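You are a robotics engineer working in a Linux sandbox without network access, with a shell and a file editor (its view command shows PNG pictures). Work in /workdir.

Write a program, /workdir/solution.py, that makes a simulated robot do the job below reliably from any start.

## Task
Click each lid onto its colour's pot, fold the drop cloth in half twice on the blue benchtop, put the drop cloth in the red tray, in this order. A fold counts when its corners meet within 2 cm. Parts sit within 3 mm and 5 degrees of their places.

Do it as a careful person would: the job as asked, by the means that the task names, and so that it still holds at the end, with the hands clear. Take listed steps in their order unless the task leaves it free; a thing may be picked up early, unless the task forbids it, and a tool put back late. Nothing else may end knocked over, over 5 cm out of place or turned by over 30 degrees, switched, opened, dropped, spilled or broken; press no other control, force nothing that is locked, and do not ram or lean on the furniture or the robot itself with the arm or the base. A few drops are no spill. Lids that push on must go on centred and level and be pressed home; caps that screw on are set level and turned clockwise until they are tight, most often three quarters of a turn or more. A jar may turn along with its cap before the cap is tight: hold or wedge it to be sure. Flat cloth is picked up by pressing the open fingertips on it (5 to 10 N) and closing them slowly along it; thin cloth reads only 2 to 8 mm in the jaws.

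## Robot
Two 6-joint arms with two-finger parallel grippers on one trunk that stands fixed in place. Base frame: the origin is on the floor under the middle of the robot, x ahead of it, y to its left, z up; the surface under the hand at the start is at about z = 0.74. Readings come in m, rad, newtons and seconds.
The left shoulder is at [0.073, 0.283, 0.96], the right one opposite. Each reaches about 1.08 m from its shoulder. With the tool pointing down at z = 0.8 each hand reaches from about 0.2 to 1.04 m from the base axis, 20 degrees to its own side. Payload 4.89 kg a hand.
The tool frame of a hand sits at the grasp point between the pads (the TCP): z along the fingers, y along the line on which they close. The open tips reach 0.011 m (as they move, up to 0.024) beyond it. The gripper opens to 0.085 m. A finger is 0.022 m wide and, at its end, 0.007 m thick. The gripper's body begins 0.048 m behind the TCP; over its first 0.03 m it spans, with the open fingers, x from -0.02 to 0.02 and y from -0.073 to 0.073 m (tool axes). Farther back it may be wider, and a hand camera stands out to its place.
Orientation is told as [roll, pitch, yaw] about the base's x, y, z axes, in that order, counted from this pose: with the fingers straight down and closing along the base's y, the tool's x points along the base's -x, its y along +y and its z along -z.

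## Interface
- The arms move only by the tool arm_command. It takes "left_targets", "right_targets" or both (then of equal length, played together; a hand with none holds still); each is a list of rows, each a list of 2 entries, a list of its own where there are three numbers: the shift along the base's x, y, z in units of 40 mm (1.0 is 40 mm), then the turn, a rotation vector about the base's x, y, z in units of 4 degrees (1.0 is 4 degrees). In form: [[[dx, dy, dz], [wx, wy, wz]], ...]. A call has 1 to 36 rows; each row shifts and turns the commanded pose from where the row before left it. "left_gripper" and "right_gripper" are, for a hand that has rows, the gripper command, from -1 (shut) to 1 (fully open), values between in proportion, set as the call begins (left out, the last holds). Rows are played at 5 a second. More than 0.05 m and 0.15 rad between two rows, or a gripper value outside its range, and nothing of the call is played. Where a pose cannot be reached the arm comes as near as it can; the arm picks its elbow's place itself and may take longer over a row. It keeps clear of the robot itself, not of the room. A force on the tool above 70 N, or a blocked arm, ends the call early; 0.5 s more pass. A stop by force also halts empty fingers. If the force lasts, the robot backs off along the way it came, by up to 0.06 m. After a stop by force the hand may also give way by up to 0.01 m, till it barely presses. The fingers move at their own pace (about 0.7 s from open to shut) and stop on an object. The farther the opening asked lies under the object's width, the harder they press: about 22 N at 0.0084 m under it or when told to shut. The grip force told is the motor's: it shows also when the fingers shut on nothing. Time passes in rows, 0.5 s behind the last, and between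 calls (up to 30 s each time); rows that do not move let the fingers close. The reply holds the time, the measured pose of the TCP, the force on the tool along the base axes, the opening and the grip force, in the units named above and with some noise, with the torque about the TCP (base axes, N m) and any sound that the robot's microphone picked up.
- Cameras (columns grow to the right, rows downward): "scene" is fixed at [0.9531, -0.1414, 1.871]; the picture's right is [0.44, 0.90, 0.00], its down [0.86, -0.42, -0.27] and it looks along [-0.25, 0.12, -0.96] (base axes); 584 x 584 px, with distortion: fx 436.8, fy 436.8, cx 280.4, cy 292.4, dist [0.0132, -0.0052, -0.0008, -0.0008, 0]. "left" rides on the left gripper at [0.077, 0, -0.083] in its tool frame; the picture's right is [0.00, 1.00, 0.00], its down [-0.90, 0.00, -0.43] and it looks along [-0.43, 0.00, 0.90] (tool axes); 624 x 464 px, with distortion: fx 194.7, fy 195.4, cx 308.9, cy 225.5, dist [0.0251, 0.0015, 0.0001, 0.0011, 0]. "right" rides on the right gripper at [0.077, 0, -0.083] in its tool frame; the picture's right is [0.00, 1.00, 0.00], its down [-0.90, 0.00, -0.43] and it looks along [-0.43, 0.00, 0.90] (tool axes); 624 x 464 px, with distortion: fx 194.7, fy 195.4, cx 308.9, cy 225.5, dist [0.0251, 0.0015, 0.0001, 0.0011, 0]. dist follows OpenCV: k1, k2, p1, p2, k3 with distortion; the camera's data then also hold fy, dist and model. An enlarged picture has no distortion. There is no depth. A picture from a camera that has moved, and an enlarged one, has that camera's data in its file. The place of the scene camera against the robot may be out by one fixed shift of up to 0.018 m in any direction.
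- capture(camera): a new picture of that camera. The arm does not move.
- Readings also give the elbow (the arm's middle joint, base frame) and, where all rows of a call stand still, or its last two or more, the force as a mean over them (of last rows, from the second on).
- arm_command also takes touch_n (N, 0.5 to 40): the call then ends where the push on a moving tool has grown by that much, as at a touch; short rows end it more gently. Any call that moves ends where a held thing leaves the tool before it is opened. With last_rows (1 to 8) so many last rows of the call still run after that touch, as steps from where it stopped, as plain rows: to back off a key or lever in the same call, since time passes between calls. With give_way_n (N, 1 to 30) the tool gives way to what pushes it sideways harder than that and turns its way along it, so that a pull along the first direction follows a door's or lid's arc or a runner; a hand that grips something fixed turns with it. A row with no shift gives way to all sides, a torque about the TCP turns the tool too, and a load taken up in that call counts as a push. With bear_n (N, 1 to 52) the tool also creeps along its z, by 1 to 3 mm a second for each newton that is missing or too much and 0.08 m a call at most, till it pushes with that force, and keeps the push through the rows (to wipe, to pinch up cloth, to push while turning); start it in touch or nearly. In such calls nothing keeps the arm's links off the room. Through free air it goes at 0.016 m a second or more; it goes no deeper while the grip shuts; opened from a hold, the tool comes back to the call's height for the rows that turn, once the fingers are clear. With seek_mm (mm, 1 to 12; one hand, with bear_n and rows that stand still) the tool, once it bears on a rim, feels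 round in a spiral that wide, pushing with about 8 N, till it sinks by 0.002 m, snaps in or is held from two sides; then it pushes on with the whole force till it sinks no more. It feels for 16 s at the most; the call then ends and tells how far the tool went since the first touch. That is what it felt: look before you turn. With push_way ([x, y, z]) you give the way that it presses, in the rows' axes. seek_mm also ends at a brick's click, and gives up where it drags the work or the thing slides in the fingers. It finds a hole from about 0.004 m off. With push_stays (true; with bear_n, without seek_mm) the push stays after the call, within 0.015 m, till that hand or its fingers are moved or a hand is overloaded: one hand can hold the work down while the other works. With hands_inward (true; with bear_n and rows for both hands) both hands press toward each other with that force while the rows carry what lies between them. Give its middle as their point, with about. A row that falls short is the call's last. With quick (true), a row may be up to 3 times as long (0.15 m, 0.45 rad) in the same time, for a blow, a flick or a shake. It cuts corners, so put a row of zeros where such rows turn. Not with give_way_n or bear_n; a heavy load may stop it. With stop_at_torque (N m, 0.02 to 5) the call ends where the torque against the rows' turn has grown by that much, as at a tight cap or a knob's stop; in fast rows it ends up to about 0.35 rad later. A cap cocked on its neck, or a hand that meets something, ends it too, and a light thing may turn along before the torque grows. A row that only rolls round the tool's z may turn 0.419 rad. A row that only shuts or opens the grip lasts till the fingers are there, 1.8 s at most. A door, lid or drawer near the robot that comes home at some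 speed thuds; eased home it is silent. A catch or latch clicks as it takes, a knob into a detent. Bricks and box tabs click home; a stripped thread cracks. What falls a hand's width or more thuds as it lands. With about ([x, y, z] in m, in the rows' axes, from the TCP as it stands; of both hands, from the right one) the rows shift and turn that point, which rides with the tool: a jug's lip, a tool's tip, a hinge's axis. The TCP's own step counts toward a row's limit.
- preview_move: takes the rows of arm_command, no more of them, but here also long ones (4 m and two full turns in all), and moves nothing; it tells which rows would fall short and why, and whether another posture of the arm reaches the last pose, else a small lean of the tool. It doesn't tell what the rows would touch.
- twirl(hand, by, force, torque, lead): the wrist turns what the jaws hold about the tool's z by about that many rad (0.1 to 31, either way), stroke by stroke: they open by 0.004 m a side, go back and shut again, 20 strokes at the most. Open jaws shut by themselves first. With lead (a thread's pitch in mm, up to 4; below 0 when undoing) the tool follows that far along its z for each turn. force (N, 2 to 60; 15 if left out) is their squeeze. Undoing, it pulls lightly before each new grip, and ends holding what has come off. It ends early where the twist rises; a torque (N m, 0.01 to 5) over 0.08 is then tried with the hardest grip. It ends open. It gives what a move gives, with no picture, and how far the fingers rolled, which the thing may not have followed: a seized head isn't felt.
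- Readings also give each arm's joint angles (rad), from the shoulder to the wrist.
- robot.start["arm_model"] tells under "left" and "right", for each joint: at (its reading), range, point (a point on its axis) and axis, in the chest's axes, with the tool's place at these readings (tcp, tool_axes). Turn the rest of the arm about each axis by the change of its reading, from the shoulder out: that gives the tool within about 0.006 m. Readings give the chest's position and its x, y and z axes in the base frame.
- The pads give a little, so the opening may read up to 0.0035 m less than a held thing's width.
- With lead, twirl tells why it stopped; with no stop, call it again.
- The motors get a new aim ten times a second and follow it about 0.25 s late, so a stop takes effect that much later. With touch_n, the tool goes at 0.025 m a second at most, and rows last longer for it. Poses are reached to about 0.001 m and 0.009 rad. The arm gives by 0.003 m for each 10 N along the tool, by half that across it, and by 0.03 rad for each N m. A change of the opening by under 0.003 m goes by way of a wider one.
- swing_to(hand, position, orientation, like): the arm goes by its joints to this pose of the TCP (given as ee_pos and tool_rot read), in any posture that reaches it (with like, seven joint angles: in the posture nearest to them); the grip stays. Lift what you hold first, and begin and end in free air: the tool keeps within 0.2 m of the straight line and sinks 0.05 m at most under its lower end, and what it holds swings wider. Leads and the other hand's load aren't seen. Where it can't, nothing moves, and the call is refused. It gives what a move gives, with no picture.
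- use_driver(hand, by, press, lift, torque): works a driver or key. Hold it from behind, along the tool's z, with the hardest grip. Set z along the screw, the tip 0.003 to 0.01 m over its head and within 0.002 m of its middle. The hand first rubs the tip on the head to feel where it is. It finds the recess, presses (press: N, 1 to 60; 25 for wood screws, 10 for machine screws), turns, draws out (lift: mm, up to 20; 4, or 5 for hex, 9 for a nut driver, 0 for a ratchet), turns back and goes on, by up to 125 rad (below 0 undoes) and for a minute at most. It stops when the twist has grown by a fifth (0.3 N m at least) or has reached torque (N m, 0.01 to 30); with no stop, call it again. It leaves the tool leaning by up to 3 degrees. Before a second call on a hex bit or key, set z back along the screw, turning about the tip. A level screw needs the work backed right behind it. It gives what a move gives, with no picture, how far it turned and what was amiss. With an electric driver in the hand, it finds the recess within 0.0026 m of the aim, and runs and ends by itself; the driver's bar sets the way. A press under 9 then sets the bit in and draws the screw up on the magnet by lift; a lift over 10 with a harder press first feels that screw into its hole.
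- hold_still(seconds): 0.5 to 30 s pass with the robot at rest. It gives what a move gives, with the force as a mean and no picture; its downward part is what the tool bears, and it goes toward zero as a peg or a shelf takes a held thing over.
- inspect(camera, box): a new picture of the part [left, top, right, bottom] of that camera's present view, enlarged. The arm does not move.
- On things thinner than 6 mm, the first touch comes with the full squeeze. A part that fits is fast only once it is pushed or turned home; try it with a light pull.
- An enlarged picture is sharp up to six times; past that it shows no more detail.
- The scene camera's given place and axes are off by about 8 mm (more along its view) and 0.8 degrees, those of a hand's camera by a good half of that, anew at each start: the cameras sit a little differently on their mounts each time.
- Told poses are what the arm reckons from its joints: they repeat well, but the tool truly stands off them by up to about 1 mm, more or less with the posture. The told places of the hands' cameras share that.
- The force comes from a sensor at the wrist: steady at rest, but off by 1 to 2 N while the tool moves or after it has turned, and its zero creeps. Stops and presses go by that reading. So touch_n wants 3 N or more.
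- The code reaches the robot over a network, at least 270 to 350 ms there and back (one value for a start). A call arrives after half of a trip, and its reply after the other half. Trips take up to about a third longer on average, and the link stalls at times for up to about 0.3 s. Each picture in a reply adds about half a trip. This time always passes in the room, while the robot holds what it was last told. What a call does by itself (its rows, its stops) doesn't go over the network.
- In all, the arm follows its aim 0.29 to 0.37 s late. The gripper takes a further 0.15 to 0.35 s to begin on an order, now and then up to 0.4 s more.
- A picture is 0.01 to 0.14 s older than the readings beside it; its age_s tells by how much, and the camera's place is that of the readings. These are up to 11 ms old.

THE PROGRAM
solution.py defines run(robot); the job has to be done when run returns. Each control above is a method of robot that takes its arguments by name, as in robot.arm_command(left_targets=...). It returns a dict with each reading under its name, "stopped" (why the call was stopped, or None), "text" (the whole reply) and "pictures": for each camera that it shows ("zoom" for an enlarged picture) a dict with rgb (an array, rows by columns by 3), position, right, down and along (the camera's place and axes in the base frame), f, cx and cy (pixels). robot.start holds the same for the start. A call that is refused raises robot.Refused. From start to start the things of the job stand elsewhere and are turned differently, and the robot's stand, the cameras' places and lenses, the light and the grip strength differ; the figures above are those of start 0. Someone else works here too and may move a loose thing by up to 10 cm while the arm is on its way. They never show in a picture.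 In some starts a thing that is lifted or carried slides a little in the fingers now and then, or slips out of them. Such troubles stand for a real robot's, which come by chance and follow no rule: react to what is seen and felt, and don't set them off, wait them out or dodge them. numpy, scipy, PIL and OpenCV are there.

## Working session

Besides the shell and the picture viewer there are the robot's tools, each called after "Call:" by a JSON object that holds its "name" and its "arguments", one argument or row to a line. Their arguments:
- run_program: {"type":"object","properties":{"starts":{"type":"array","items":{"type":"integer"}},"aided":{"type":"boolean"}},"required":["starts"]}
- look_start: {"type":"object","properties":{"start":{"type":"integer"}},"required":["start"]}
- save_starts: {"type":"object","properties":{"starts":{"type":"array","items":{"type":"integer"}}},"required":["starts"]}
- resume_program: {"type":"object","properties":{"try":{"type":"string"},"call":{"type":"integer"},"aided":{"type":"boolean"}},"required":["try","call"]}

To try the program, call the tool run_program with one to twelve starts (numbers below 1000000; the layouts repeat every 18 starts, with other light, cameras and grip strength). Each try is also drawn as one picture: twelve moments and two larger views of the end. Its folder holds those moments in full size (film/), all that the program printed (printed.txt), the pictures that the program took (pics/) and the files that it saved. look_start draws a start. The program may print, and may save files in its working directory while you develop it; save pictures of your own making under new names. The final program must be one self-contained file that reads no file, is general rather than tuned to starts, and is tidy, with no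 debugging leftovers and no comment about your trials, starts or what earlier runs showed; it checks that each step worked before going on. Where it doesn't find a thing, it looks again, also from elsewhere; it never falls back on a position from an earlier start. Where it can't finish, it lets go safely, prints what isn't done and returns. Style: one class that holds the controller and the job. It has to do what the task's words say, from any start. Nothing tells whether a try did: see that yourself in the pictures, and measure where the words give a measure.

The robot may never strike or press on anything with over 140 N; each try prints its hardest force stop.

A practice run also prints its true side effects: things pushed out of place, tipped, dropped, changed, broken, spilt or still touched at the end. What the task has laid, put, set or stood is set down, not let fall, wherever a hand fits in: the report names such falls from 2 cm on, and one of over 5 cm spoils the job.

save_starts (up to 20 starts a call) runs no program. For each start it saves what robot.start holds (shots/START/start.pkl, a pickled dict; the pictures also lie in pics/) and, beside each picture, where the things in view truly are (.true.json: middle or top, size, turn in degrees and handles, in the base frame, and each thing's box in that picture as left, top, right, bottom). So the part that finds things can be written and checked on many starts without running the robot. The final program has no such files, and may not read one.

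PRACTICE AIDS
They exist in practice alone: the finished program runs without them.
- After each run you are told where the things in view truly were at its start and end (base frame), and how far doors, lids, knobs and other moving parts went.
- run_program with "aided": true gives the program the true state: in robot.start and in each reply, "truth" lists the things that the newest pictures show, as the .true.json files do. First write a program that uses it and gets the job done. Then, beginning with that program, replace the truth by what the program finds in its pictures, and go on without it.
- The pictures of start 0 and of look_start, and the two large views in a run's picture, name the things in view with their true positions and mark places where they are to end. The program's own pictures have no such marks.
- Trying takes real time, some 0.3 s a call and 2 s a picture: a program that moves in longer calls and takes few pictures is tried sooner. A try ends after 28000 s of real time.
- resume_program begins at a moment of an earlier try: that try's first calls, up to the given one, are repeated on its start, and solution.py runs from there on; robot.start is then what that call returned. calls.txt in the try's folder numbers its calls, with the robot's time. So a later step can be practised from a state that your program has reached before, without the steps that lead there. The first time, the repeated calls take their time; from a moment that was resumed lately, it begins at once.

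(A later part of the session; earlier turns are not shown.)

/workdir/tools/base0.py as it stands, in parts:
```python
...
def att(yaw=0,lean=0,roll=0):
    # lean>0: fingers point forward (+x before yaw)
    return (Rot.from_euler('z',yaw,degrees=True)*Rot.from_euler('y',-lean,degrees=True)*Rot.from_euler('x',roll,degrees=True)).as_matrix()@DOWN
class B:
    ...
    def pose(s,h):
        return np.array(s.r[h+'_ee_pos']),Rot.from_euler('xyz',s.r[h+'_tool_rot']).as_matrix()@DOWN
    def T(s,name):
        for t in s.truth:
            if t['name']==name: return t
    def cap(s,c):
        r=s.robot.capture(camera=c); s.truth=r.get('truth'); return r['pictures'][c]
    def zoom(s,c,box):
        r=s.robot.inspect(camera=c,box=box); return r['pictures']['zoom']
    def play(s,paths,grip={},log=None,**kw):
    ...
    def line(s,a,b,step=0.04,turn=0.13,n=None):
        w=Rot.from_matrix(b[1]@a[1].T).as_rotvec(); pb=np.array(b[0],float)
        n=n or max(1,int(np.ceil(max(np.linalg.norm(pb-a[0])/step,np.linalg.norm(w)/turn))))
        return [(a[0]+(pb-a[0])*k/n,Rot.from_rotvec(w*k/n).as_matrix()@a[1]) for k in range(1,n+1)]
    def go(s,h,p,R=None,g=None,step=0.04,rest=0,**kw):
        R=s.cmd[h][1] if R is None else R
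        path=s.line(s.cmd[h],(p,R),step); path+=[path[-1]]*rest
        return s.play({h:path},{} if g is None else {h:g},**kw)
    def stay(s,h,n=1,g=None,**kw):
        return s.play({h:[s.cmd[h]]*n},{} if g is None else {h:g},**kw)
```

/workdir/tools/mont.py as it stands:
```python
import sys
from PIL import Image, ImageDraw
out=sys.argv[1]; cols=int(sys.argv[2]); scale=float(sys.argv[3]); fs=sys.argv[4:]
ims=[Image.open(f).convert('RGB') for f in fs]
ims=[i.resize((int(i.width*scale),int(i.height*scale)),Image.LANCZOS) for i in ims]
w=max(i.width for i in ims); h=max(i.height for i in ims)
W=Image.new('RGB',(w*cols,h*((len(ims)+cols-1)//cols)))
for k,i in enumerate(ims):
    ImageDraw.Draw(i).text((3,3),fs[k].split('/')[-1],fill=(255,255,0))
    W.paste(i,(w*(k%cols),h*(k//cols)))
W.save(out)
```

```bash
cd /workdir; cat > tools/e2.py <<'EOF'
def run(robot):
    b=B(robot); H=('left','right')
    c=np.array(b.T('drop cloth')['own_corners']); print(c)
    mid=c.mean(0)
    def corner(sx,sy): return c[np.argmax((c[:,:2]-mid[:2])@[sx,sy])]
    FL,FR,NL,NR=corner(1,1),corner(1,-1),corner(-1,1),corner(-1,-1)
    u=(FL+FR-NL-NR); u/=np.linalg.norm(u); v=np.array([-u[1],u[0],0]); yaw=np.degrees(np.arctan2(u[1],u[0]))
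    R=att(yaw); ins=0.025
    P={'left':FL-ins*u-0.02*v,'right':FR-ins*u+0.02*v}
    Q={'left':NL+ins*u-0.025*v,'right':NR+ins*u+0.025*v}
    Z=np.array([0,0,1.])
    def both(pts,R,step=0.04,g=None,n=None,**kw):
        n=n or max(len(b.line(b.cmd[h],(pts[h],R),step)) for h in H)
        return b.play({h:b.line(b.cmd[h],(pts[h],R),n=n) for h in H},{} if g is None else {h:g for h in H},**kw)
    def show(tag):
        b.cap('left'); b.cap('right'); b.zoom('scene',[160,230,380,450]); print(tag,b.T('drop cloth'))
    both({h:P[h]+0.04*Z for h in H},R,g=0.035,log='above')
    show('above')
    for h in H:
        b.go(h,P[h]+0.015*Z,step=0.002,touch_n=4,log='touch')
        b.stay(h,4,bear_n=7,log='bear')
        for g in (0.026,0.018,0.010,0):
            b.stay(h,2,g=g,bear_n=7,log='close')
        b.cmd[h]=b.pose(h)
        b.go(h,b.cmd[h][0]+0.01*Z,rest=1,log='lift'); print(b.pose(h)[0]-b.cmd[h][0]); b.cmd[h]=b.pose(h)
    show('pinched')
    def arc(t0,t1,n):
        paths={}
        for h in H:
            L=np.linalg.norm(Q[h]-P[h])
            paths[h]=[(P[h]+(Q[h]-P[h])*(1-np.cos(t))/2+Z*(0.035+0.40*L*np.sin(t)),R) for t in np.linspace(t0,t1,n+1)[1:]]
        b.play(paths,log='arc')
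    arc(0,np.pi/2,12); show('top')
    arc(np.pi/2,np.pi,14); show('down')
    both({h:b.cmd[h][0] for h in H},R,g=0.04,log='open'); show('open')
    both({h:b.cmd[h][0]+0.1*Z for h in H},R,step=0.02); show('up')
    both({'left':np.array([0.6,0.35,1.0]),'right':np.array([0.6,-0.4,1.0])},att()); show('end')
EOF
cat tools/base0.py tools/e2.py > solution.py
cat > tools/pr.sh <<'EOF'
#!/bin/bash
sed -E "s/stopped in row[^\"]*/STOP/; s/.size.: \[[^]]*\], //g; s/.foot_top_z.: \[[^]]*\]//g; s/'name': 'drop cloth', //; s/'corners': \[\[[^t]*'top/'top/" $1/printed.txt
EOF
chmod +x tools/pr.sh
```

```text
(no output)
```

Call:
{"name": "run_program", "arguments": {
  "starts": [0],
  "aided": true
}}

```text
start 0: the program ran to its end; ended at 60 s after 41 calls; force stops 0; side effects: none; picture: runs/005_start0/film.png
truly, at the start (base frame, m): red pot lid middle [0.819, 0.471, 0.746], turned -1.0 degrees; orange pot lid middle [0.697, 0.293, 0.746], turned 41.0 degrees; yellow pot lid middle [0.697, 0.366, 0.746], turned -90.0 degrees; green pot lid middle [0.643, 0.457, 0.746], turned 13.0 degrees; blue pot lid middle [0.675, 0.161, 0.746], turned -11.0 degrees; purple pot lid middle [0.75, 0.219, 0.746], turned -176.0 degrees; pink pot lid middle [0.603, 0.186, 0.746], turned -2.0 degrees; black pot lid middle [0.613, 0.299, 0.746], turned 55.0 degrees; drop cloth middle [0.773, -0.071, 0.741], its own corners [[0.633, 0.135, 0.741], [0.614, -0.262, 0.741], [0.911, -0.273, 0.741], [0.93, 0.115, 0.741]], 100% lying open; blue benchtop top [0.935, -0.05, 0.74], turned 0.0 degrees; cloth tray top [0.765, -0.428, 0.744], turned -79.0 degrees; paint pot set middle [0.865, 0.285, 0.758], turned -90.0 degrees; red tray middle [0.765, -0.428, 0.755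], turned -79.0 degrees
truly, at the end (base frame, m): red pot lid middle [0.819, 0.471, 0.746], turned -1.0 degrees; orange pot lid middle [0.697, 0.293, 0.746], turned 41.0 degrees; yellow pot lid middle [0.697, 0.366, 0.746], turned -90.0 degrees; green pot lid middle [0.643, 0.457, 0.746], turned 13.0 degrees; blue pot lid middle [0.676, 0.163, 0.746], turned -10.0 degrees; purple pot lid middle [0.75, 0.219, 0.746], turned -176.0 degrees; pink pot lid middle [0.603, 0.186, 0.746], turned -2.0 degrees; black pot lid middle [0.613, 0.299, 0.746], turned 55.0 degrees; drop cloth middle [0.674, -0.06, 0.744], its own corners [[0.647, 0.136, 0.741], [0.632, -0.262, 0.741], [0.669, -0.241, 0.744], [0.686, 0.126, 0.745]], 42% lying open; blue benchtop top [0.935, -0.05, 0.74], turned 0.0 degrees; cloth tray top [0.765, -0.428, 0.744], turned -79.0 degrees; red tray middle [0.765, -0.428, 0.755], turned -79.0 degrees; paint pot set middle [0.865, 0.285, 0.758], turned -90.0 degrees

close 35.5 ('right', [0.8884, -0.2505, 0.7649], [0.4, 3.1, 6.6], 0.0032, 4.2) []
lift 36.9 ('right', [0.8879, -0.2518, 0.7703], [-0.1, -0.1, -0.7], 0.0021, 2.9) []
[-0.0005 -0.0013 -0.0046]
pinched {'name': 'drop cloth', 'centre': [0.787, -0.064, 0.742], 'corners': [[0.646, 0.138, 0.741], [0.634, -0.26, 0.741], [0.918, -0.245, 0.743], [0.921, 0.109, 0.741]], 'top_z': 0.763, 'own_corners': [[0.646, 0.138, 0.741], [0.634, -0.26, 0.741], [0.918, -0.245, 0.743], [0.921, 0.109, 0.741]], 'lies_open': 0.96}
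arc 41.8 ('left', [0.78, 0.1026, 0.8754], [0.2, -0.2, 0.2], 0.0021, 22.3) ('right', [0.7636, -0.2446, 0.875], [0.1, 0.3, -0.1], 0.0024, 2.2) []
top {'name': 'drop cloth', 'centre': [0.736, -0.064, 0.782], 'corners': [[0.648, 0.136, 0.741], [0.632, -0.261, 0.741], [0.789, -0.248, 0.83], [0.796, 0.114, 0.839]], 'top_z': 0.862, 'own_corners': [[0.648, 0.136, 0.741], [0.632, -0.261, 0.741], [0.789, -0.248, 0.83], [0.796, 0.114, 0.839]], 'lies_open': 0.52}
arc 47.1 ('left', [0.6565, 0.1086, 0.7759], [0.2, -0.3, 0.5], 0.0021, 22.3) ('right', [0.6394, -0.238, 0.7761], [-0.1, 0.2, 0.1], 0.0021, 2.5) []
down {'name': 'drop cloth', 'centre': [0.675, -0.059, 0.745], 'corners': [[0.64, 0.136, 0.755], [0.613, -0.248, 0.746], [0.722, -0.265, 0.741], [0.751, 0.133, 0.741]], 'top_z': 0.765, 'own_corners': [[0.647, 0.136, 0.741], [0.632, -0.261, 0.741], [0.67, -0.239, 0.744], [0.673, 0.121, 0.744]], 'lies_open': 0.41}
open 50.5 ('left', [0.6565, 0.1086, 0.7762], [0.1, -0.4, 0.5], 0.0399, 0.0) ('right', [0.6395, -0.238, 0.7763], [-0.5, -0.1, 0.3], 0.0403, 0.0) []
open {'name': 'drop cloth', 'centre': [0.674, -0.06, 0.744], 'corners': [[0.642, 0.137, 0.759], [0.6, -0.246, 0.747], [0.722, -0.265, 0.741], [0.751, 0.133, 0.741]], 'top_z': 0.771, 'own_corners': [[0.647, 0.136, 0.741], [0.632, -0.262, 0.741], [0.669, -0.241, 0.744], [0.678, 0.122, 0.744]], 'lies_open': 0.42}
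up {'name': 'drop cloth', 'centre': [0.674, -0.06, 0.744], 'corners': [[0.637, 0.14, 0.759], [0.6, -0.246, 0.747], [0.722, -0.265, 0.741], [0.751, 0.133, 0.741]], 'top_z': 0.762, 'own_corners': [[0.647, 0.136, 0.741], [0.632, -0.262, 0.741], [0.669, -0.241, 0.744], [0.686, 0.126, 0.745]], 'lies_open': 0.42}
end {'name': 'drop cloth', 'centre': [0.674, -0.06, 0.744], 'corners': [[0.637, 0.14, 0.759], [0.6, -0.246, 0.747], [0.722, -0.265, 0.741], [0.751, 0.133, 0.741]], 'top_z': 0.762, 'own_corners': [[0.647, 0.136, 0.741], [0.632, -0.262, 0.741], [0.669, -0.241, 0.744], [0.686, 0.126, 0.745]], 'lies_open': 0.42}
```

```bash
cd /workdir; tools/pr.sh runs/005_start0 | cut -c1-230 | sed -n 5,22p;  cd runs/005_start0/pics; python3 /workdir/tools/mont.py /workdir/pics/a.png 6 0.5 $(ls *.png | tail -n +7)
```

```text
above 3.1 ('left', [0.9036, 0.0962, 0.7814], [-0.3, -0.5, 0.3], 0.0357, 0.2) ('right', [0.8877, -0.2517, 0.7807], [-0.1, 0.2, -0.2], 0.0357, 0.1) []
above {'centre': [0.773, -0.071, 0.741], 'top_z': 0.751, 'own_corners': [[0.633, 0.135, 0.741], [0.614, -0.262, 0.741], [0.911, -0.273, 0.741], [0.93, 0.115, 0.741]], 'lies_open': 1.0}
touch 7.8 ('left', [0.9037, 0.0966, 0.7651], [-0.2, -0.7, 1.5], 0.0357, 0.4) ["STOP"]
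bear 9.7 ('left', [0.904, 0.0964, 0.7647], [-1.3, -0.3, 7.2], 0.036, 0.8) []
close 11.5 ('left', [0.9044, 0.0966, 0.7656], [0.3, -0.7, 6.6], 0.0269, 1.8) []
close 13.5 ('left', [0.9046, 0.0965, 0.766], [1.3, 0.3, 7.4], 0.0168, 0.8) []
close 15.3 ('left', [0.9046, 0.0966, 0.766], [-1.0, 1.1, 8.6], 0.0105, 1.3) []
close 17.5 ('left', [0.9043, 0.0957, 0.7664], [-0.1, -2.2, 7.2], 0.0021, 21.9) []
lift 18.9 ('left', [0.9037, 0.0962, 0.7725], [0.0, -0.2, 0.0], 0.0021, 21.8) []
[-0.0006  0.0005 -0.0039]
touch 22.0 ('right', [0.8875, -0.2515, 0.7639], [0.6, 0.2, 1.1], 0.0357, 0.7) ["STOP"]
bear 23.8 ('right', [0.8878, -0.2511, 0.7635], [-1.5, -0.1, 7.0], 0.036, 0.8) []
close 25.6 ('right', [0.8881, -0.2504, 0.7644], [-0.7, 1.8, 7.4], 0.0262, 1.2) []
close 27.5 ('right', [0.8883, -0.2501, 0.7647], [-0.3, 2.0, 7.9], 0.0185, 1.5) []
close 29.3 ('right', [0.8885, -0.2499, 0.7649], [0.5, 2.7, 6.6], 0.0105, 2.8) []
close 35.5 ('right', [0.8884, -0.2505, 0.7649], [0.4, 3.1, 6.6], 0.0032, 4.2) []
lift 36.9 ('right', [0.8879, -0.2518, 0.7703], [-0.1, -0.1, -0.7], 0.0021, 2.9) []
[-0.0005 -0.0013 -0.0046]
```

View /workdir/pics/a.png

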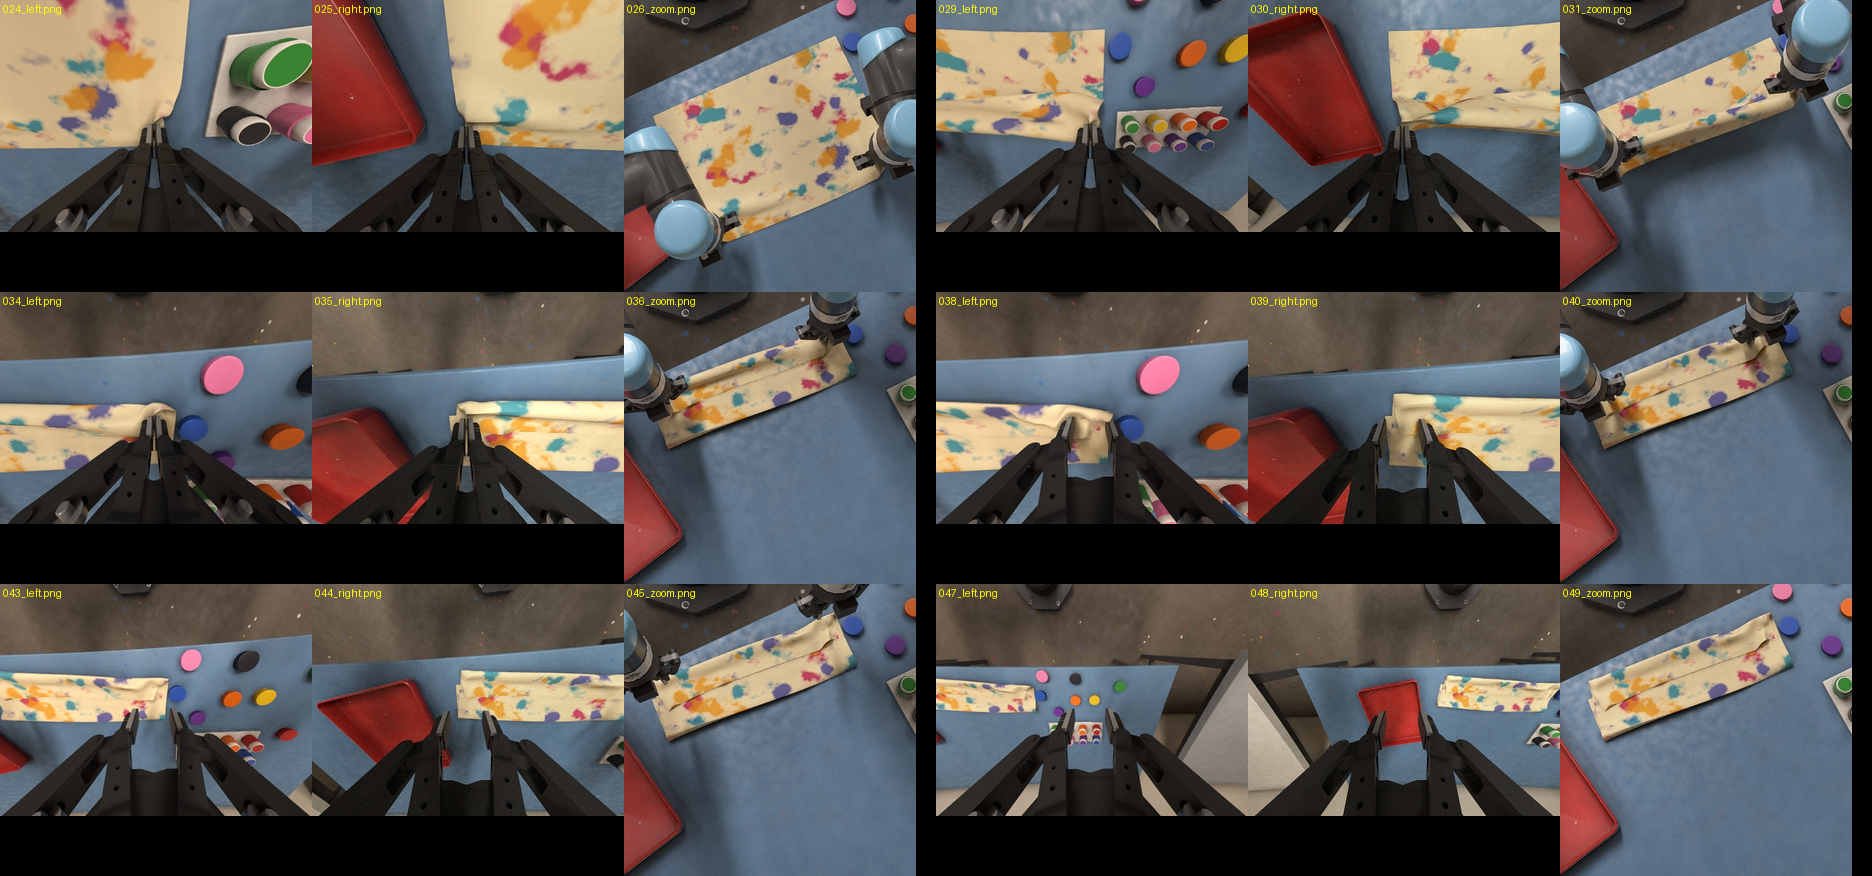

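```bash
cd /workdir/runs/005_start0/pics; python3 /workdir/tools/mont.py /workdir/pics/a.png 3 1 029_left.png 030_right.png 049_zoom.png
```

```text
(no output)
```

View /workdir/pics/a.png

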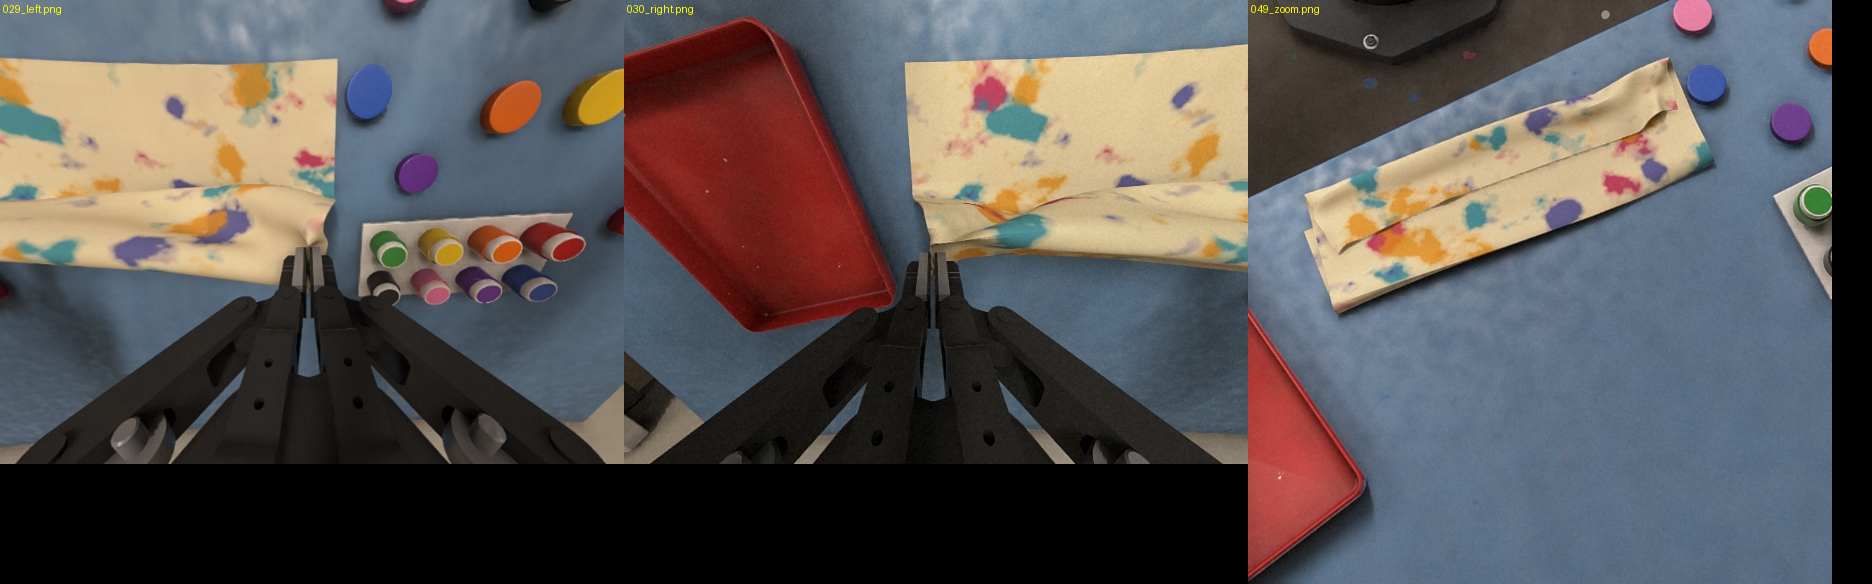

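```bash
cd /workdir; cat > tools/e3.py <<'EOF'
def run(robot):
    import os; print(os.getcwd(), os.path.exists('/workdir/tools'))
    b=B(robot); h='left'; Z=np.array([0,0,1.])
    for op,inside,one in ((0.03,0.025,False),(0.03,0.018,True),(0.02,0.012,True),(0.02,0.026,True),(0.03,0.036,True)):
        b.cap('scene')
        c=np.array(b.T('drop cloth')['own_corners']); print('CASE',op,inside,c.tolist())
        mid=c.mean(0)
        def corner(sx,sy): return c[np.argmax((c[:,:2]-mid[:2])@[sx,sy])]
        FL,FR,NL,NR=corner(1,1),corner(1,-1),corner(-1,1),corner(-1,-1)
        u=(FL-NL); u[2]=0; u/=np.linalg.norm(u); v=np.array([-u[1],u[0],0]); yaw=np.degrees(np.arctan2(u[1],u[0]))
        R=att(yaw-90)
        P=NL+(inside-op/2)*u-0.02*v; P[2]=0.741
        b.go(h,P+0.035*Z,R,g=op,rest=1); b.cmd[h]=b.pose(h)
        b.go(h,P+0.015*Z,R,step=0.002,touch_n=4,log='touch')
        b.stay(h,3,bear_n=7)
        if one: b.stay(h,8,g=0,bear_n=7,log='close')
        else:
            for g in np.arange(op-0.008,-0.008,-0.008):
                b.stay(h,2,g=g,bear_n=7,log='close')
        b.cmd[h]=b.pose(h)
        b.zoom(h,[255,195,365,305])
        b.go(h,b.cmd[h][0]+0.01*Z,g=0,rest=1,log='lift'); b.cmd[h]=b.pose(h)
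        b.go(h,P+0.08*Z+0.04*u,step=0.01,rest=1,log='lift')
        b.zoom(h,[235,175,385,325])
        b.go(h,P+0.03*Z-0.005*u,step=0.01,rest=1)
        b.stay(h,1,g=0.03)
        b.go(h,P+0.07*Z,step=0.01,rest=1)
        b.zoom(h,[235,175,385,325])
    b.cap('scene'); print(b.T('drop cloth')['own_corners'])
EOF
cat tools/base0.py tools/e3.py > solution.py
```

```text
(no output)
```

Call:
{"name": "run_program", "arguments": {
  "starts": [1],
  "aided": true
}}

```text
start 1: the program ran to its end; ended at 117 s after 69 calls; force stops 0; side effects: none; picture: runs/006_start1/film.png
truly, at the start (base frame, m): red pot lid middle [0.741, 0.264, 0.746], turned 4.0 degrees; orange pot lid middle [0.611, 0.209, 0.746], turned -29.0 degrees; yellow pot lid middle [0.692, 0.331, 0.746], turned -31.0 degrees; green pot lid middle [0.667, 0.42, 0.746], turned -95.0 degrees; blue pot lid middle [0.74, 0.511, 0.746], turned -67.0 degrees; purple pot lid middle [0.765, 0.349, 0.746], turned -170.0 degrees; pink pot lid middle [0.822, 0.455, 0.746], turned 171.0 degrees; black pot lid middle [0.596, 0.325, 0.746], turned -121.0 degrees; drop cloth middle [0.79, -0.09, 0.741], its own corners [[0.638, 0.107, 0.741], [0.643, -0.29, 0.741], [0.94, -0.283, 0.741], [0.935, 0.105, 0.741]], 100% lying open; blue benchtop top [0.935, -0.05, 0.74], turned 0.0 degrees; cloth tray top [0.901, -0.447, 0.744], turned -88.0 degrees; paint pot set middle [0.865, 0.285, 0.758], turned -90.0 degrees; red tray middle [0.901, -0.447, 0.755], turned -88.0 degrees
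truly, at the end (base frame, m): red pot lid middle [0.741, 0.264, 0.746], turned 4.0 degrees; orange pot lid middle [0.611, 0.209, 0.746], turned -29.0 degrees; yellow pot lid middle [0.692, 0.331, 0.746], turned -31.0 degrees; green pot lid middle [0.667, 0.42, 0.746], turned -95.0 degrees; blue pot lid middle [0.74, 0.511, 0.746], turned -67.0 degrees; purple pot lid middle [0.765, 0.349, 0.746], turned -170.0 degrees; pink pot lid middle [0.822, 0.455, 0.746], turned 171.0 degrees; black pot lid middle [0.596, 0.325, 0.746], turned -121.0 degrees; drop cloth middle [0.768, -0.065, 0.742], its own corners [[0.611, 0.115, 0.744], [0.623, -0.259, 0.741], [0.922, -0.257, 0.741], [0.894, 0.139, 0.741]], 97% lying open; blue benchtop top [0.935, -0.05, 0.74], turned 0.0 degrees; cloth tray top [0.901, -0.447, 0.744], turned -88.0 degrees; paint pot set middle [0.865, 0.285, 0.758], turned -90.0 degrees; red tray middle [0.901, -0.447, 0.755], turned -88.0 degrees
1], [0.933, -0.277, 0.741], [0.924, 0.119, 0.741]]
touch 30.6 ('left', [0.6378, 0.0858, 0.7656], [0.0, -0.3, 0.5], 0.0299, 0.0) ["stopped in row 9 (left hand): the force on the tool changed by as much as was asked; the commanded pose now lies on the row's line, as far along as the tool got"]
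close 35.3 ('left', [0.638, 0.0856, 0.7654], [0.5, 1.7, 8.5], 0.0016, 21.9) []
lift 37.0 ('left', [0.6381, 0.0858, 0.7722], [-0.5, -0.4, -0.7], 0.0016, 21.5) []
lift 39.5 ('left', [0.6759, 0.0882, 0.8212], [-0.1, -0.2, -1.5], 0.0016, 21.8) []
CASE 0.02 0.012 [[0.618, 0.109, 0.741], [0.631, -0.274, 0.741], [0.929, -0.266, 0.741], [0.909, 0.13, 0.741]]
touch 51.6 ('left', [0.6216, 0.0889, 0.7661], [0.3, 0.0, 1.8], 0.0203, 0.0) ["stopped in row 8 (left hand): the force on the tool changed by as much as was asked; the commanded pose now lies on the row's line, as far along as the tool got"]
close 56.0 ('left', [0.6219, 0.0889, 0.7658], [0.2, 0.2, 6.9], 0.0013, 21.3) []
lift 57.8 ('left', [0.6209, 0.0896, 0.772], [-0.9, 0.1, 0.6], 0.0008, 21.8) []
lift 60.3 ('left', [0.6614, 0.0921, 0.8216], [0.1, -0.7, -0.5], 0.0008, 22.0) []
CASE 0.02 0.026 [[0.615, 0.109, 0.741], [0.63, -0.274, 0.741], [0.929, -0.266, 0.741], [0.909, 0.13, 0.741]]
touch 71.6 ('left', [0.6327, 0.0899, 0.7662], [0.3, -0.3, 0.9], 0.02, 0.0) ["stopped in row 8 (left hand): the force on the tool changed by as much as was asked; the commanded pose now lies on the row's line, as far along as the tool got"]
close 80.5 ('left', [0.6335, 0.0895, 0.7658], [1.6, 0.7, 6.1], 0.0008, 1.4) []
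lift 82.2 ('left', [0.6328, 0.0902, 0.7713], [0.5, -0.1, -0.8], 0.0, 0.0) ['stopped in row 2 (left hand): the held thing left the tool; the commanded pose is now the measured one']
lift 84.7 ('left', [0.6716, 0.0934, 0.8212], [0.7, 0.2, -0.9], 0.0, 0.1) []
CASE 0.03 0.036 [[0.614, 0.111, 0.741], [0.631, -0.275, 0.741], [0.929, -0.263, 0.741], [0.905, 0.133, 0.741]]
touch 96.0 ('left', [0.6366, 0.0928, 0.7656], [0.1, -0.2, 1.2], 0.0304, 0.3) ["stopped in row 8 (left hand): the force on the tool changed by as much as was asked; the commanded pose now lies on the row's line, as far along as the tool got"]
close 104.9 ('left', [0.637, 0.0925, 0.7659], [0.8, -0.1, 7.5], 0.0031, 3.9) []
lift 106.6 ('left', [0.636, 0.0927, 0.7724], [0.3, 0.0, -0.8], 0.0029, 1.8) []
lift 109.1 ('left', [0.6766, 0.0953, 0.8207], [0.6, -0.7, -0.8], 0.0029, 1.9) []
[[0.611, 0.115, 0.744], [0.623, -0.259, 0.741], [0.922, -0.257, 0.741], [0.894, 0.139, 0.741]]
```

```bash
cd /workdir; tools/pr.sh runs/006_start1 | cut -c1-230 | sed -n 1,10p;  cd runs/006_start1/pics; f=($(ls *zoom.png)); python3 /workdir/tools/mont.py /workdir/pics/a.png 5 0.6 ${f[0]} ${f[3]} ${f[6]} ${f[9]} ${f[12]} ${f[1]} ${f[4]} ${f[7]} ${f[10]} ${f[13]} ${f[2]} ${f[5]} ${f[8]} ${f[11]} ${f[14]}
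```

```text
/workdir/runs/006_start1 True
CASE 0.03 0.025 [[0.638, 0.107, 0.741], [0.643, -0.29, 0.741], [0.94, -0.283, 0.741], [0.935, 0.105, 0.741]]
touch 6.6 ('left', [0.6477, 0.0865, 0.7653], [0.2, -0.7, 0.8], 0.0299, 0.2) ["STOP"]
close 9.8 ('left', [0.6487, 0.0867, 0.7654], [1.6, -1.0, 7.7], 0.0221, 1.3) []
close 11.5 ('left', [0.6481, 0.0869, 0.7657], [0.0, -0.8, 7.4], 0.0133, 2.6) []
close 13.2 ('left', [0.6485, 0.0864, 0.7659], [1.3, -0.6, 6.6], 0.0036, 2.0) []
close 14.9 ('left', [0.648, 0.0864, 0.7657], [0.7, -0.4, 7.1], 0.0, 17.9) []
lift 16.7 ('left', [0.6474, 0.0874, 0.7721], [0.6, -0.9, -0.6], 0.0, 17.5) ['STOP
lift 19.3 ('left', [0.6879, 0.0861, 0.8211], [-0.7, -0.3, 0.4], 0.0, 17.8) []
CASE 0.03 0.018 [[0.633, 0.106, 0.741], [0.636, -0.28, 0.741], [0.933, -0.277, 0.741], [0.924, 0.119, 0.741]]
```

View /workdir/pics/a.png

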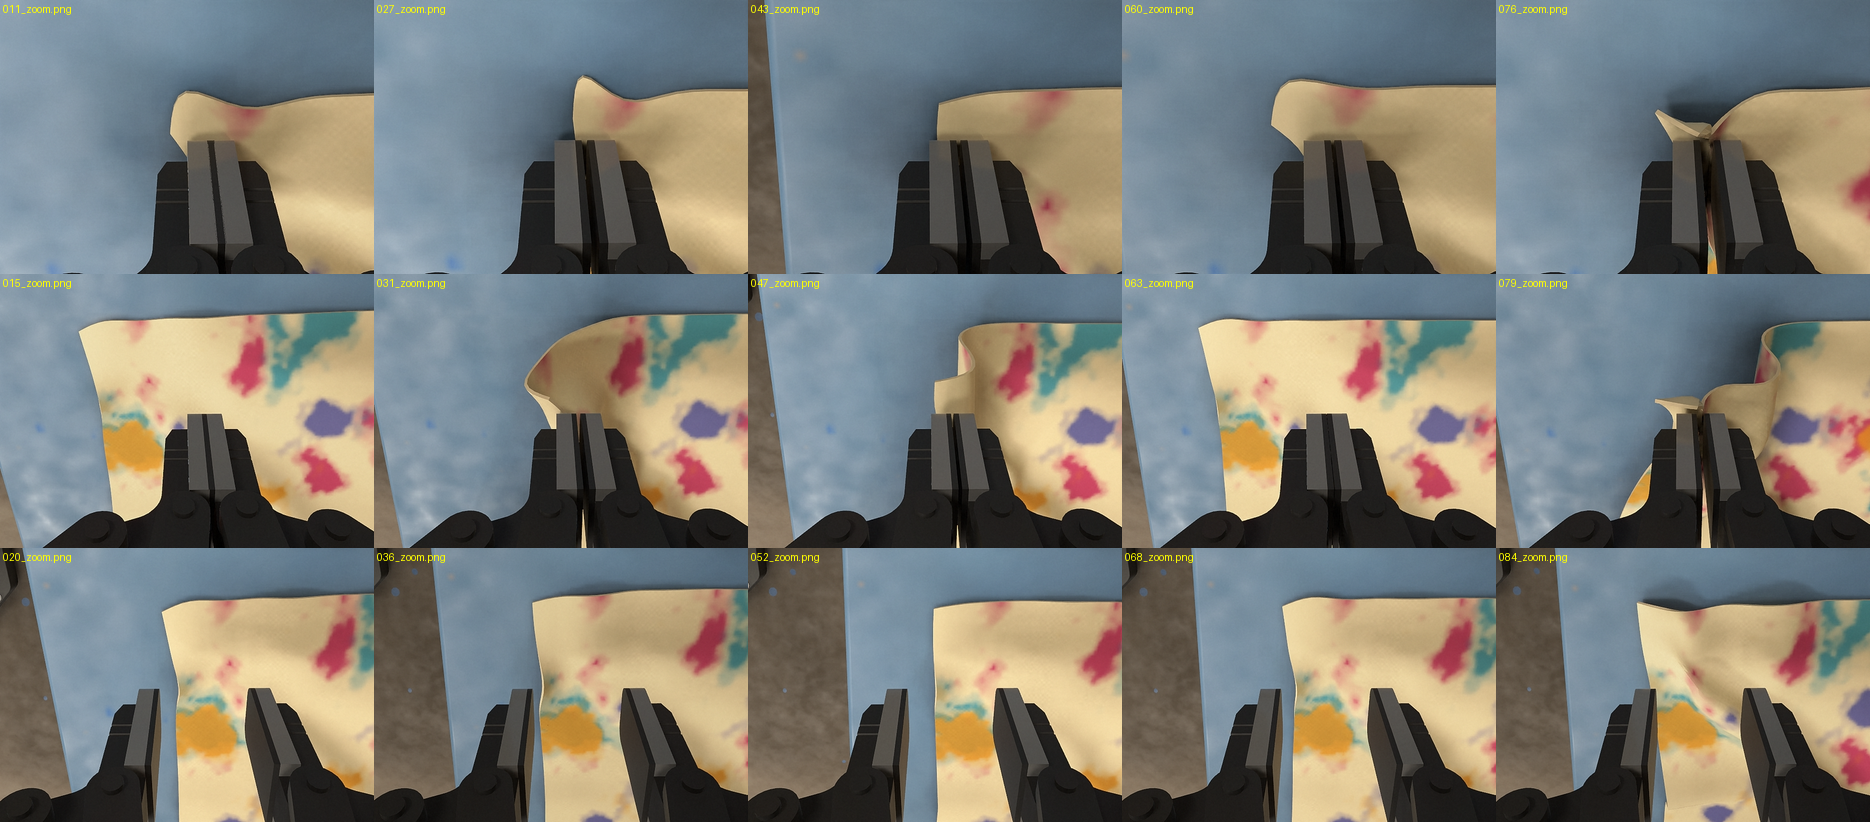

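```bash
cd /workdir; cat > tools/cl.py <<'EOF'
import json,os
Z=np.array([0,0,1.]); TIP=0.0243
def variant():
    import fcntl
    with open('/workdir/tools/queue.json','r+') as f:
        fcntl.flock(f,fcntl.LOCK_EX)
        q=json.load(f); v=q.pop(0); f.seek(0); f.truncate(); json.dump(q,f)
    print('VARIANT',v,time.strftime('%H:%M:%S')); return v
def unit(v): v=np.array(v,float); return v/np.linalg.norm(v)
def rot(axis,deg): return Rot.from_rotvec(unit(axis)*np.radians(deg)).as_matrix()
def tcp(tip,R): return (np.array(tip)-TIP*R[:,2],R)
def flat(p,z=0.74): return np.array([p[0],p[1],z])
class C(B):
    def corners(s): return np.array(s.T('drop cloth')['own_corners'])
    def scene(s,tag):
        p=s.robot.start['pictures']['scene']; d=s.mid-p['position']; z=d@p['along']
        u=p['cx']+p['f']*(d@p['right'])/z; v=p['cy']+p['f']*(d@p['down'])/z; w=p['f']*0.27/z
        r=s.robot.inspect(camera='scene',box=[int(np.clip(x,0,584)) for x in (u-w,v-w,u+w,v+w)]); s.truth=r['truth']
        t=s.T('drop cloth')
        if t is None: s.cap('left'); t=s.T('drop cloth')
        print(tag,t and (t['own_corners'],t['top_z'],t['lies_open']))
    def multi(s,poses,step=0.04,g=None,rest=0,**kw):
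        n=max(len(s.line(s.cmd[h],poses[h],step)) for h in poses)
        return s.play({h:s.line(s.cmd[h],poses[h],n=n)+[poses[h]]*rest for h in poses},{} if g is None else {h:g for h in poses},**kw)
    def pinch(s,h,P,R,op,f=7):
        s.multi({h:tcp(P-0.005*Z,R)},step=0.002,touch_n=4,log='touch')
        s.stay(h,3,bear_n=f,push_way=[0,0,-1])
        for g in np.arange(op-0.01,0.005,-0.01): s.stay(h,2,g=g,bear_n=f,push_way=[0,0,-1])
        s.stay(h,2,g=0.0005,bear_n=f,push_way=[0,0,-1],log='close')
        s.cmd[h]=s.pose(h)
        s.stay(h,2,g=0,log='shut')
        s.go(h,s.cmd[h][0]+0.01*Z,rest=1,log='lift'); s.cmd[h]=s.pose(h)
    def park(s):
        s.multi({'left':(np.array([0.55,0.42,0.98]),att()),'right':(np.array([0.55,-0.5,0.98]),att())})
    def fold(s,P,Q,R0,R1,op,f=7,hgt=0.42,zend=0.015,wide=0.06):
        H=list(P)
        s.multi({h:tcp(P[h]+0.07*Z,R0[h]) for h in H},g=op)
        s.multi({h:tcp(P[h]+0.015*Z,R0[h]) for h in H},step=0.02,rest=1,log='above')
        for h in H: s.pinch(h,P[h],R0[h],op,f)
        for h in H: s.cap(h)
        s.scene('pinched')
        def arc(t0,t1,n):
            paths={}
            for h in H:
                L=np.linalg.norm(Q[h]-P[h]); w=Rot.from_matrix(R1[h]@R0[h].T).as_rotvec()
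                paths[h]=[tcp(P[h]+(Q[h]-P[h])*(0.5*(1-np.cos(t))/2+0.5*t/np.pi)+Z*(0.007+(zend-0.007)*t/np.pi+hgt*L*np.sin(t)),Rot.from_rotvec(w*t/np.pi).as_matrix()@R0[h]) for t in np.linspace(t0,t1,n+1)[1:]]
            s.play(paths,log='arc')
        arc(0,np.pi/2,14)
        for h in H: s.cap(h)
        s.scene('top')
        arc(np.pi/2,np.pi,16)
        for h in H: s.cap(h)
        s.scene('down')
        s.multi({h:s.cmd[h] for h in H},g=0.03,log='open')
        s.multi({h:(s.cmd[h][0]-0.04*R1[h][:,2]+0.02*Z,R1[h]) for h in H},step=0.008,g=wide)
        s.multi({h:(s.cmd[h][0]+0.08*Z,R1[h]) for h in H})
        s.park(); s.scene('end')
EOF
cat > tools/e4.py <<'EOF'
def run(robot):
    V=variant(); b=C(robot)
    c=b.corners(); b.mid=mid=c.mean(0)
    iFL,iFR,iNL,iNR=[int(np.argmax((c[:,:2]-mid[:2])@s)) for s in ([1,1],[1,-1],[-1,1],[-1,-1])]
    FL,FR,NL,NR=[flat(c[i]) for i in (iFL,iFR,iNL,iNR)]
    u=unit(FL+FR-NL-NR); v=np.cross(Z,u); yaw=np.degrees(np.arctan2(u[1],u[0]))
    op=V.get('op',0.032); tail=0.006
    def gaps(tag,pairs):
        c=b.corners(); print('GAP',tag,[np.round([(c[i]-c[j])@u*1000,(c[i]-c[j])@v*1000,(c[i]-c[j])[2]*1000]).tolist() for i,j in pairs])
    if V['k'] in 'AB':
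        if V['k']=='A':
            a,s_=op/2+tail,0.03
            R0={'left':att(yaw-90),'right':att(yaw+90)}
        else:
            a,s_=0.028,0.028
            R0={'left':att(yaw-45,20),'right':att(yaw+45,20)}
        P={'left':FL-a*u-s_*v,'right':FR-a*u+s_*v}
        e=a+op/2
        Q={'left':NL+e*u-(s_+0.004)*v,'right':NR+e*u+(s_+0.004)*v}
        R1={'left':rot(v,-40)@att(yaw-90),'right':rot(v,-40)@att(yaw+90)}
        b.fold(P,Q,R0,R1,op); gaps('1',[(iFL,iNL),(iFR,iNR)])
        c=b.corners(); NL,NR=flat(c[iNL]),flat(c[iNR])
        v=unit(NL-NR); u=np.cross(v,Z); yaw=np.degrees(np.arctan2(u[1],u[0])); op=0.04; a=op/2+0.01
        h='left'
        b.fold({h:NL+0.074*u-a*v},{h:NR+0.074*u+(a+op/2)*v},{h:att(yaw,15)},{h:rot(u,40)@att(yaw,15)},op,f=10) if 0 else \
        b.fold({'right':NL+0.074*u-a*v},{'right':NR+0.074*u+(a+op/2)*v},{'right':att(yaw,15)},{'right':rot(u,40)@att(yaw,15)},op,f=10)
        gaps('2',[(iNL,iNR),(iFL,iFR),(iFR,iNR)])
    else:
        h='right'; a=op/2+tail
        b.fold({h:(FL+NL)/2-a*v},{h:(FR+NR)/2+(a+op/2)*v},{h:att(yaw,15)},{h:rot(u,40)@att(yaw,15)},op)
        gaps('1',[(iFL,iFR),(iNL,iNR)])
    print(time.strftime('%H:%M:%S'))
EOF
cat tools/base0.py tools/cl.py tools/e4.py > solution.py; echo '[{"k":"A"},{"k":"B"},{"k":"C"}]' > tools/queue.json
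```

```text
(no output)
```

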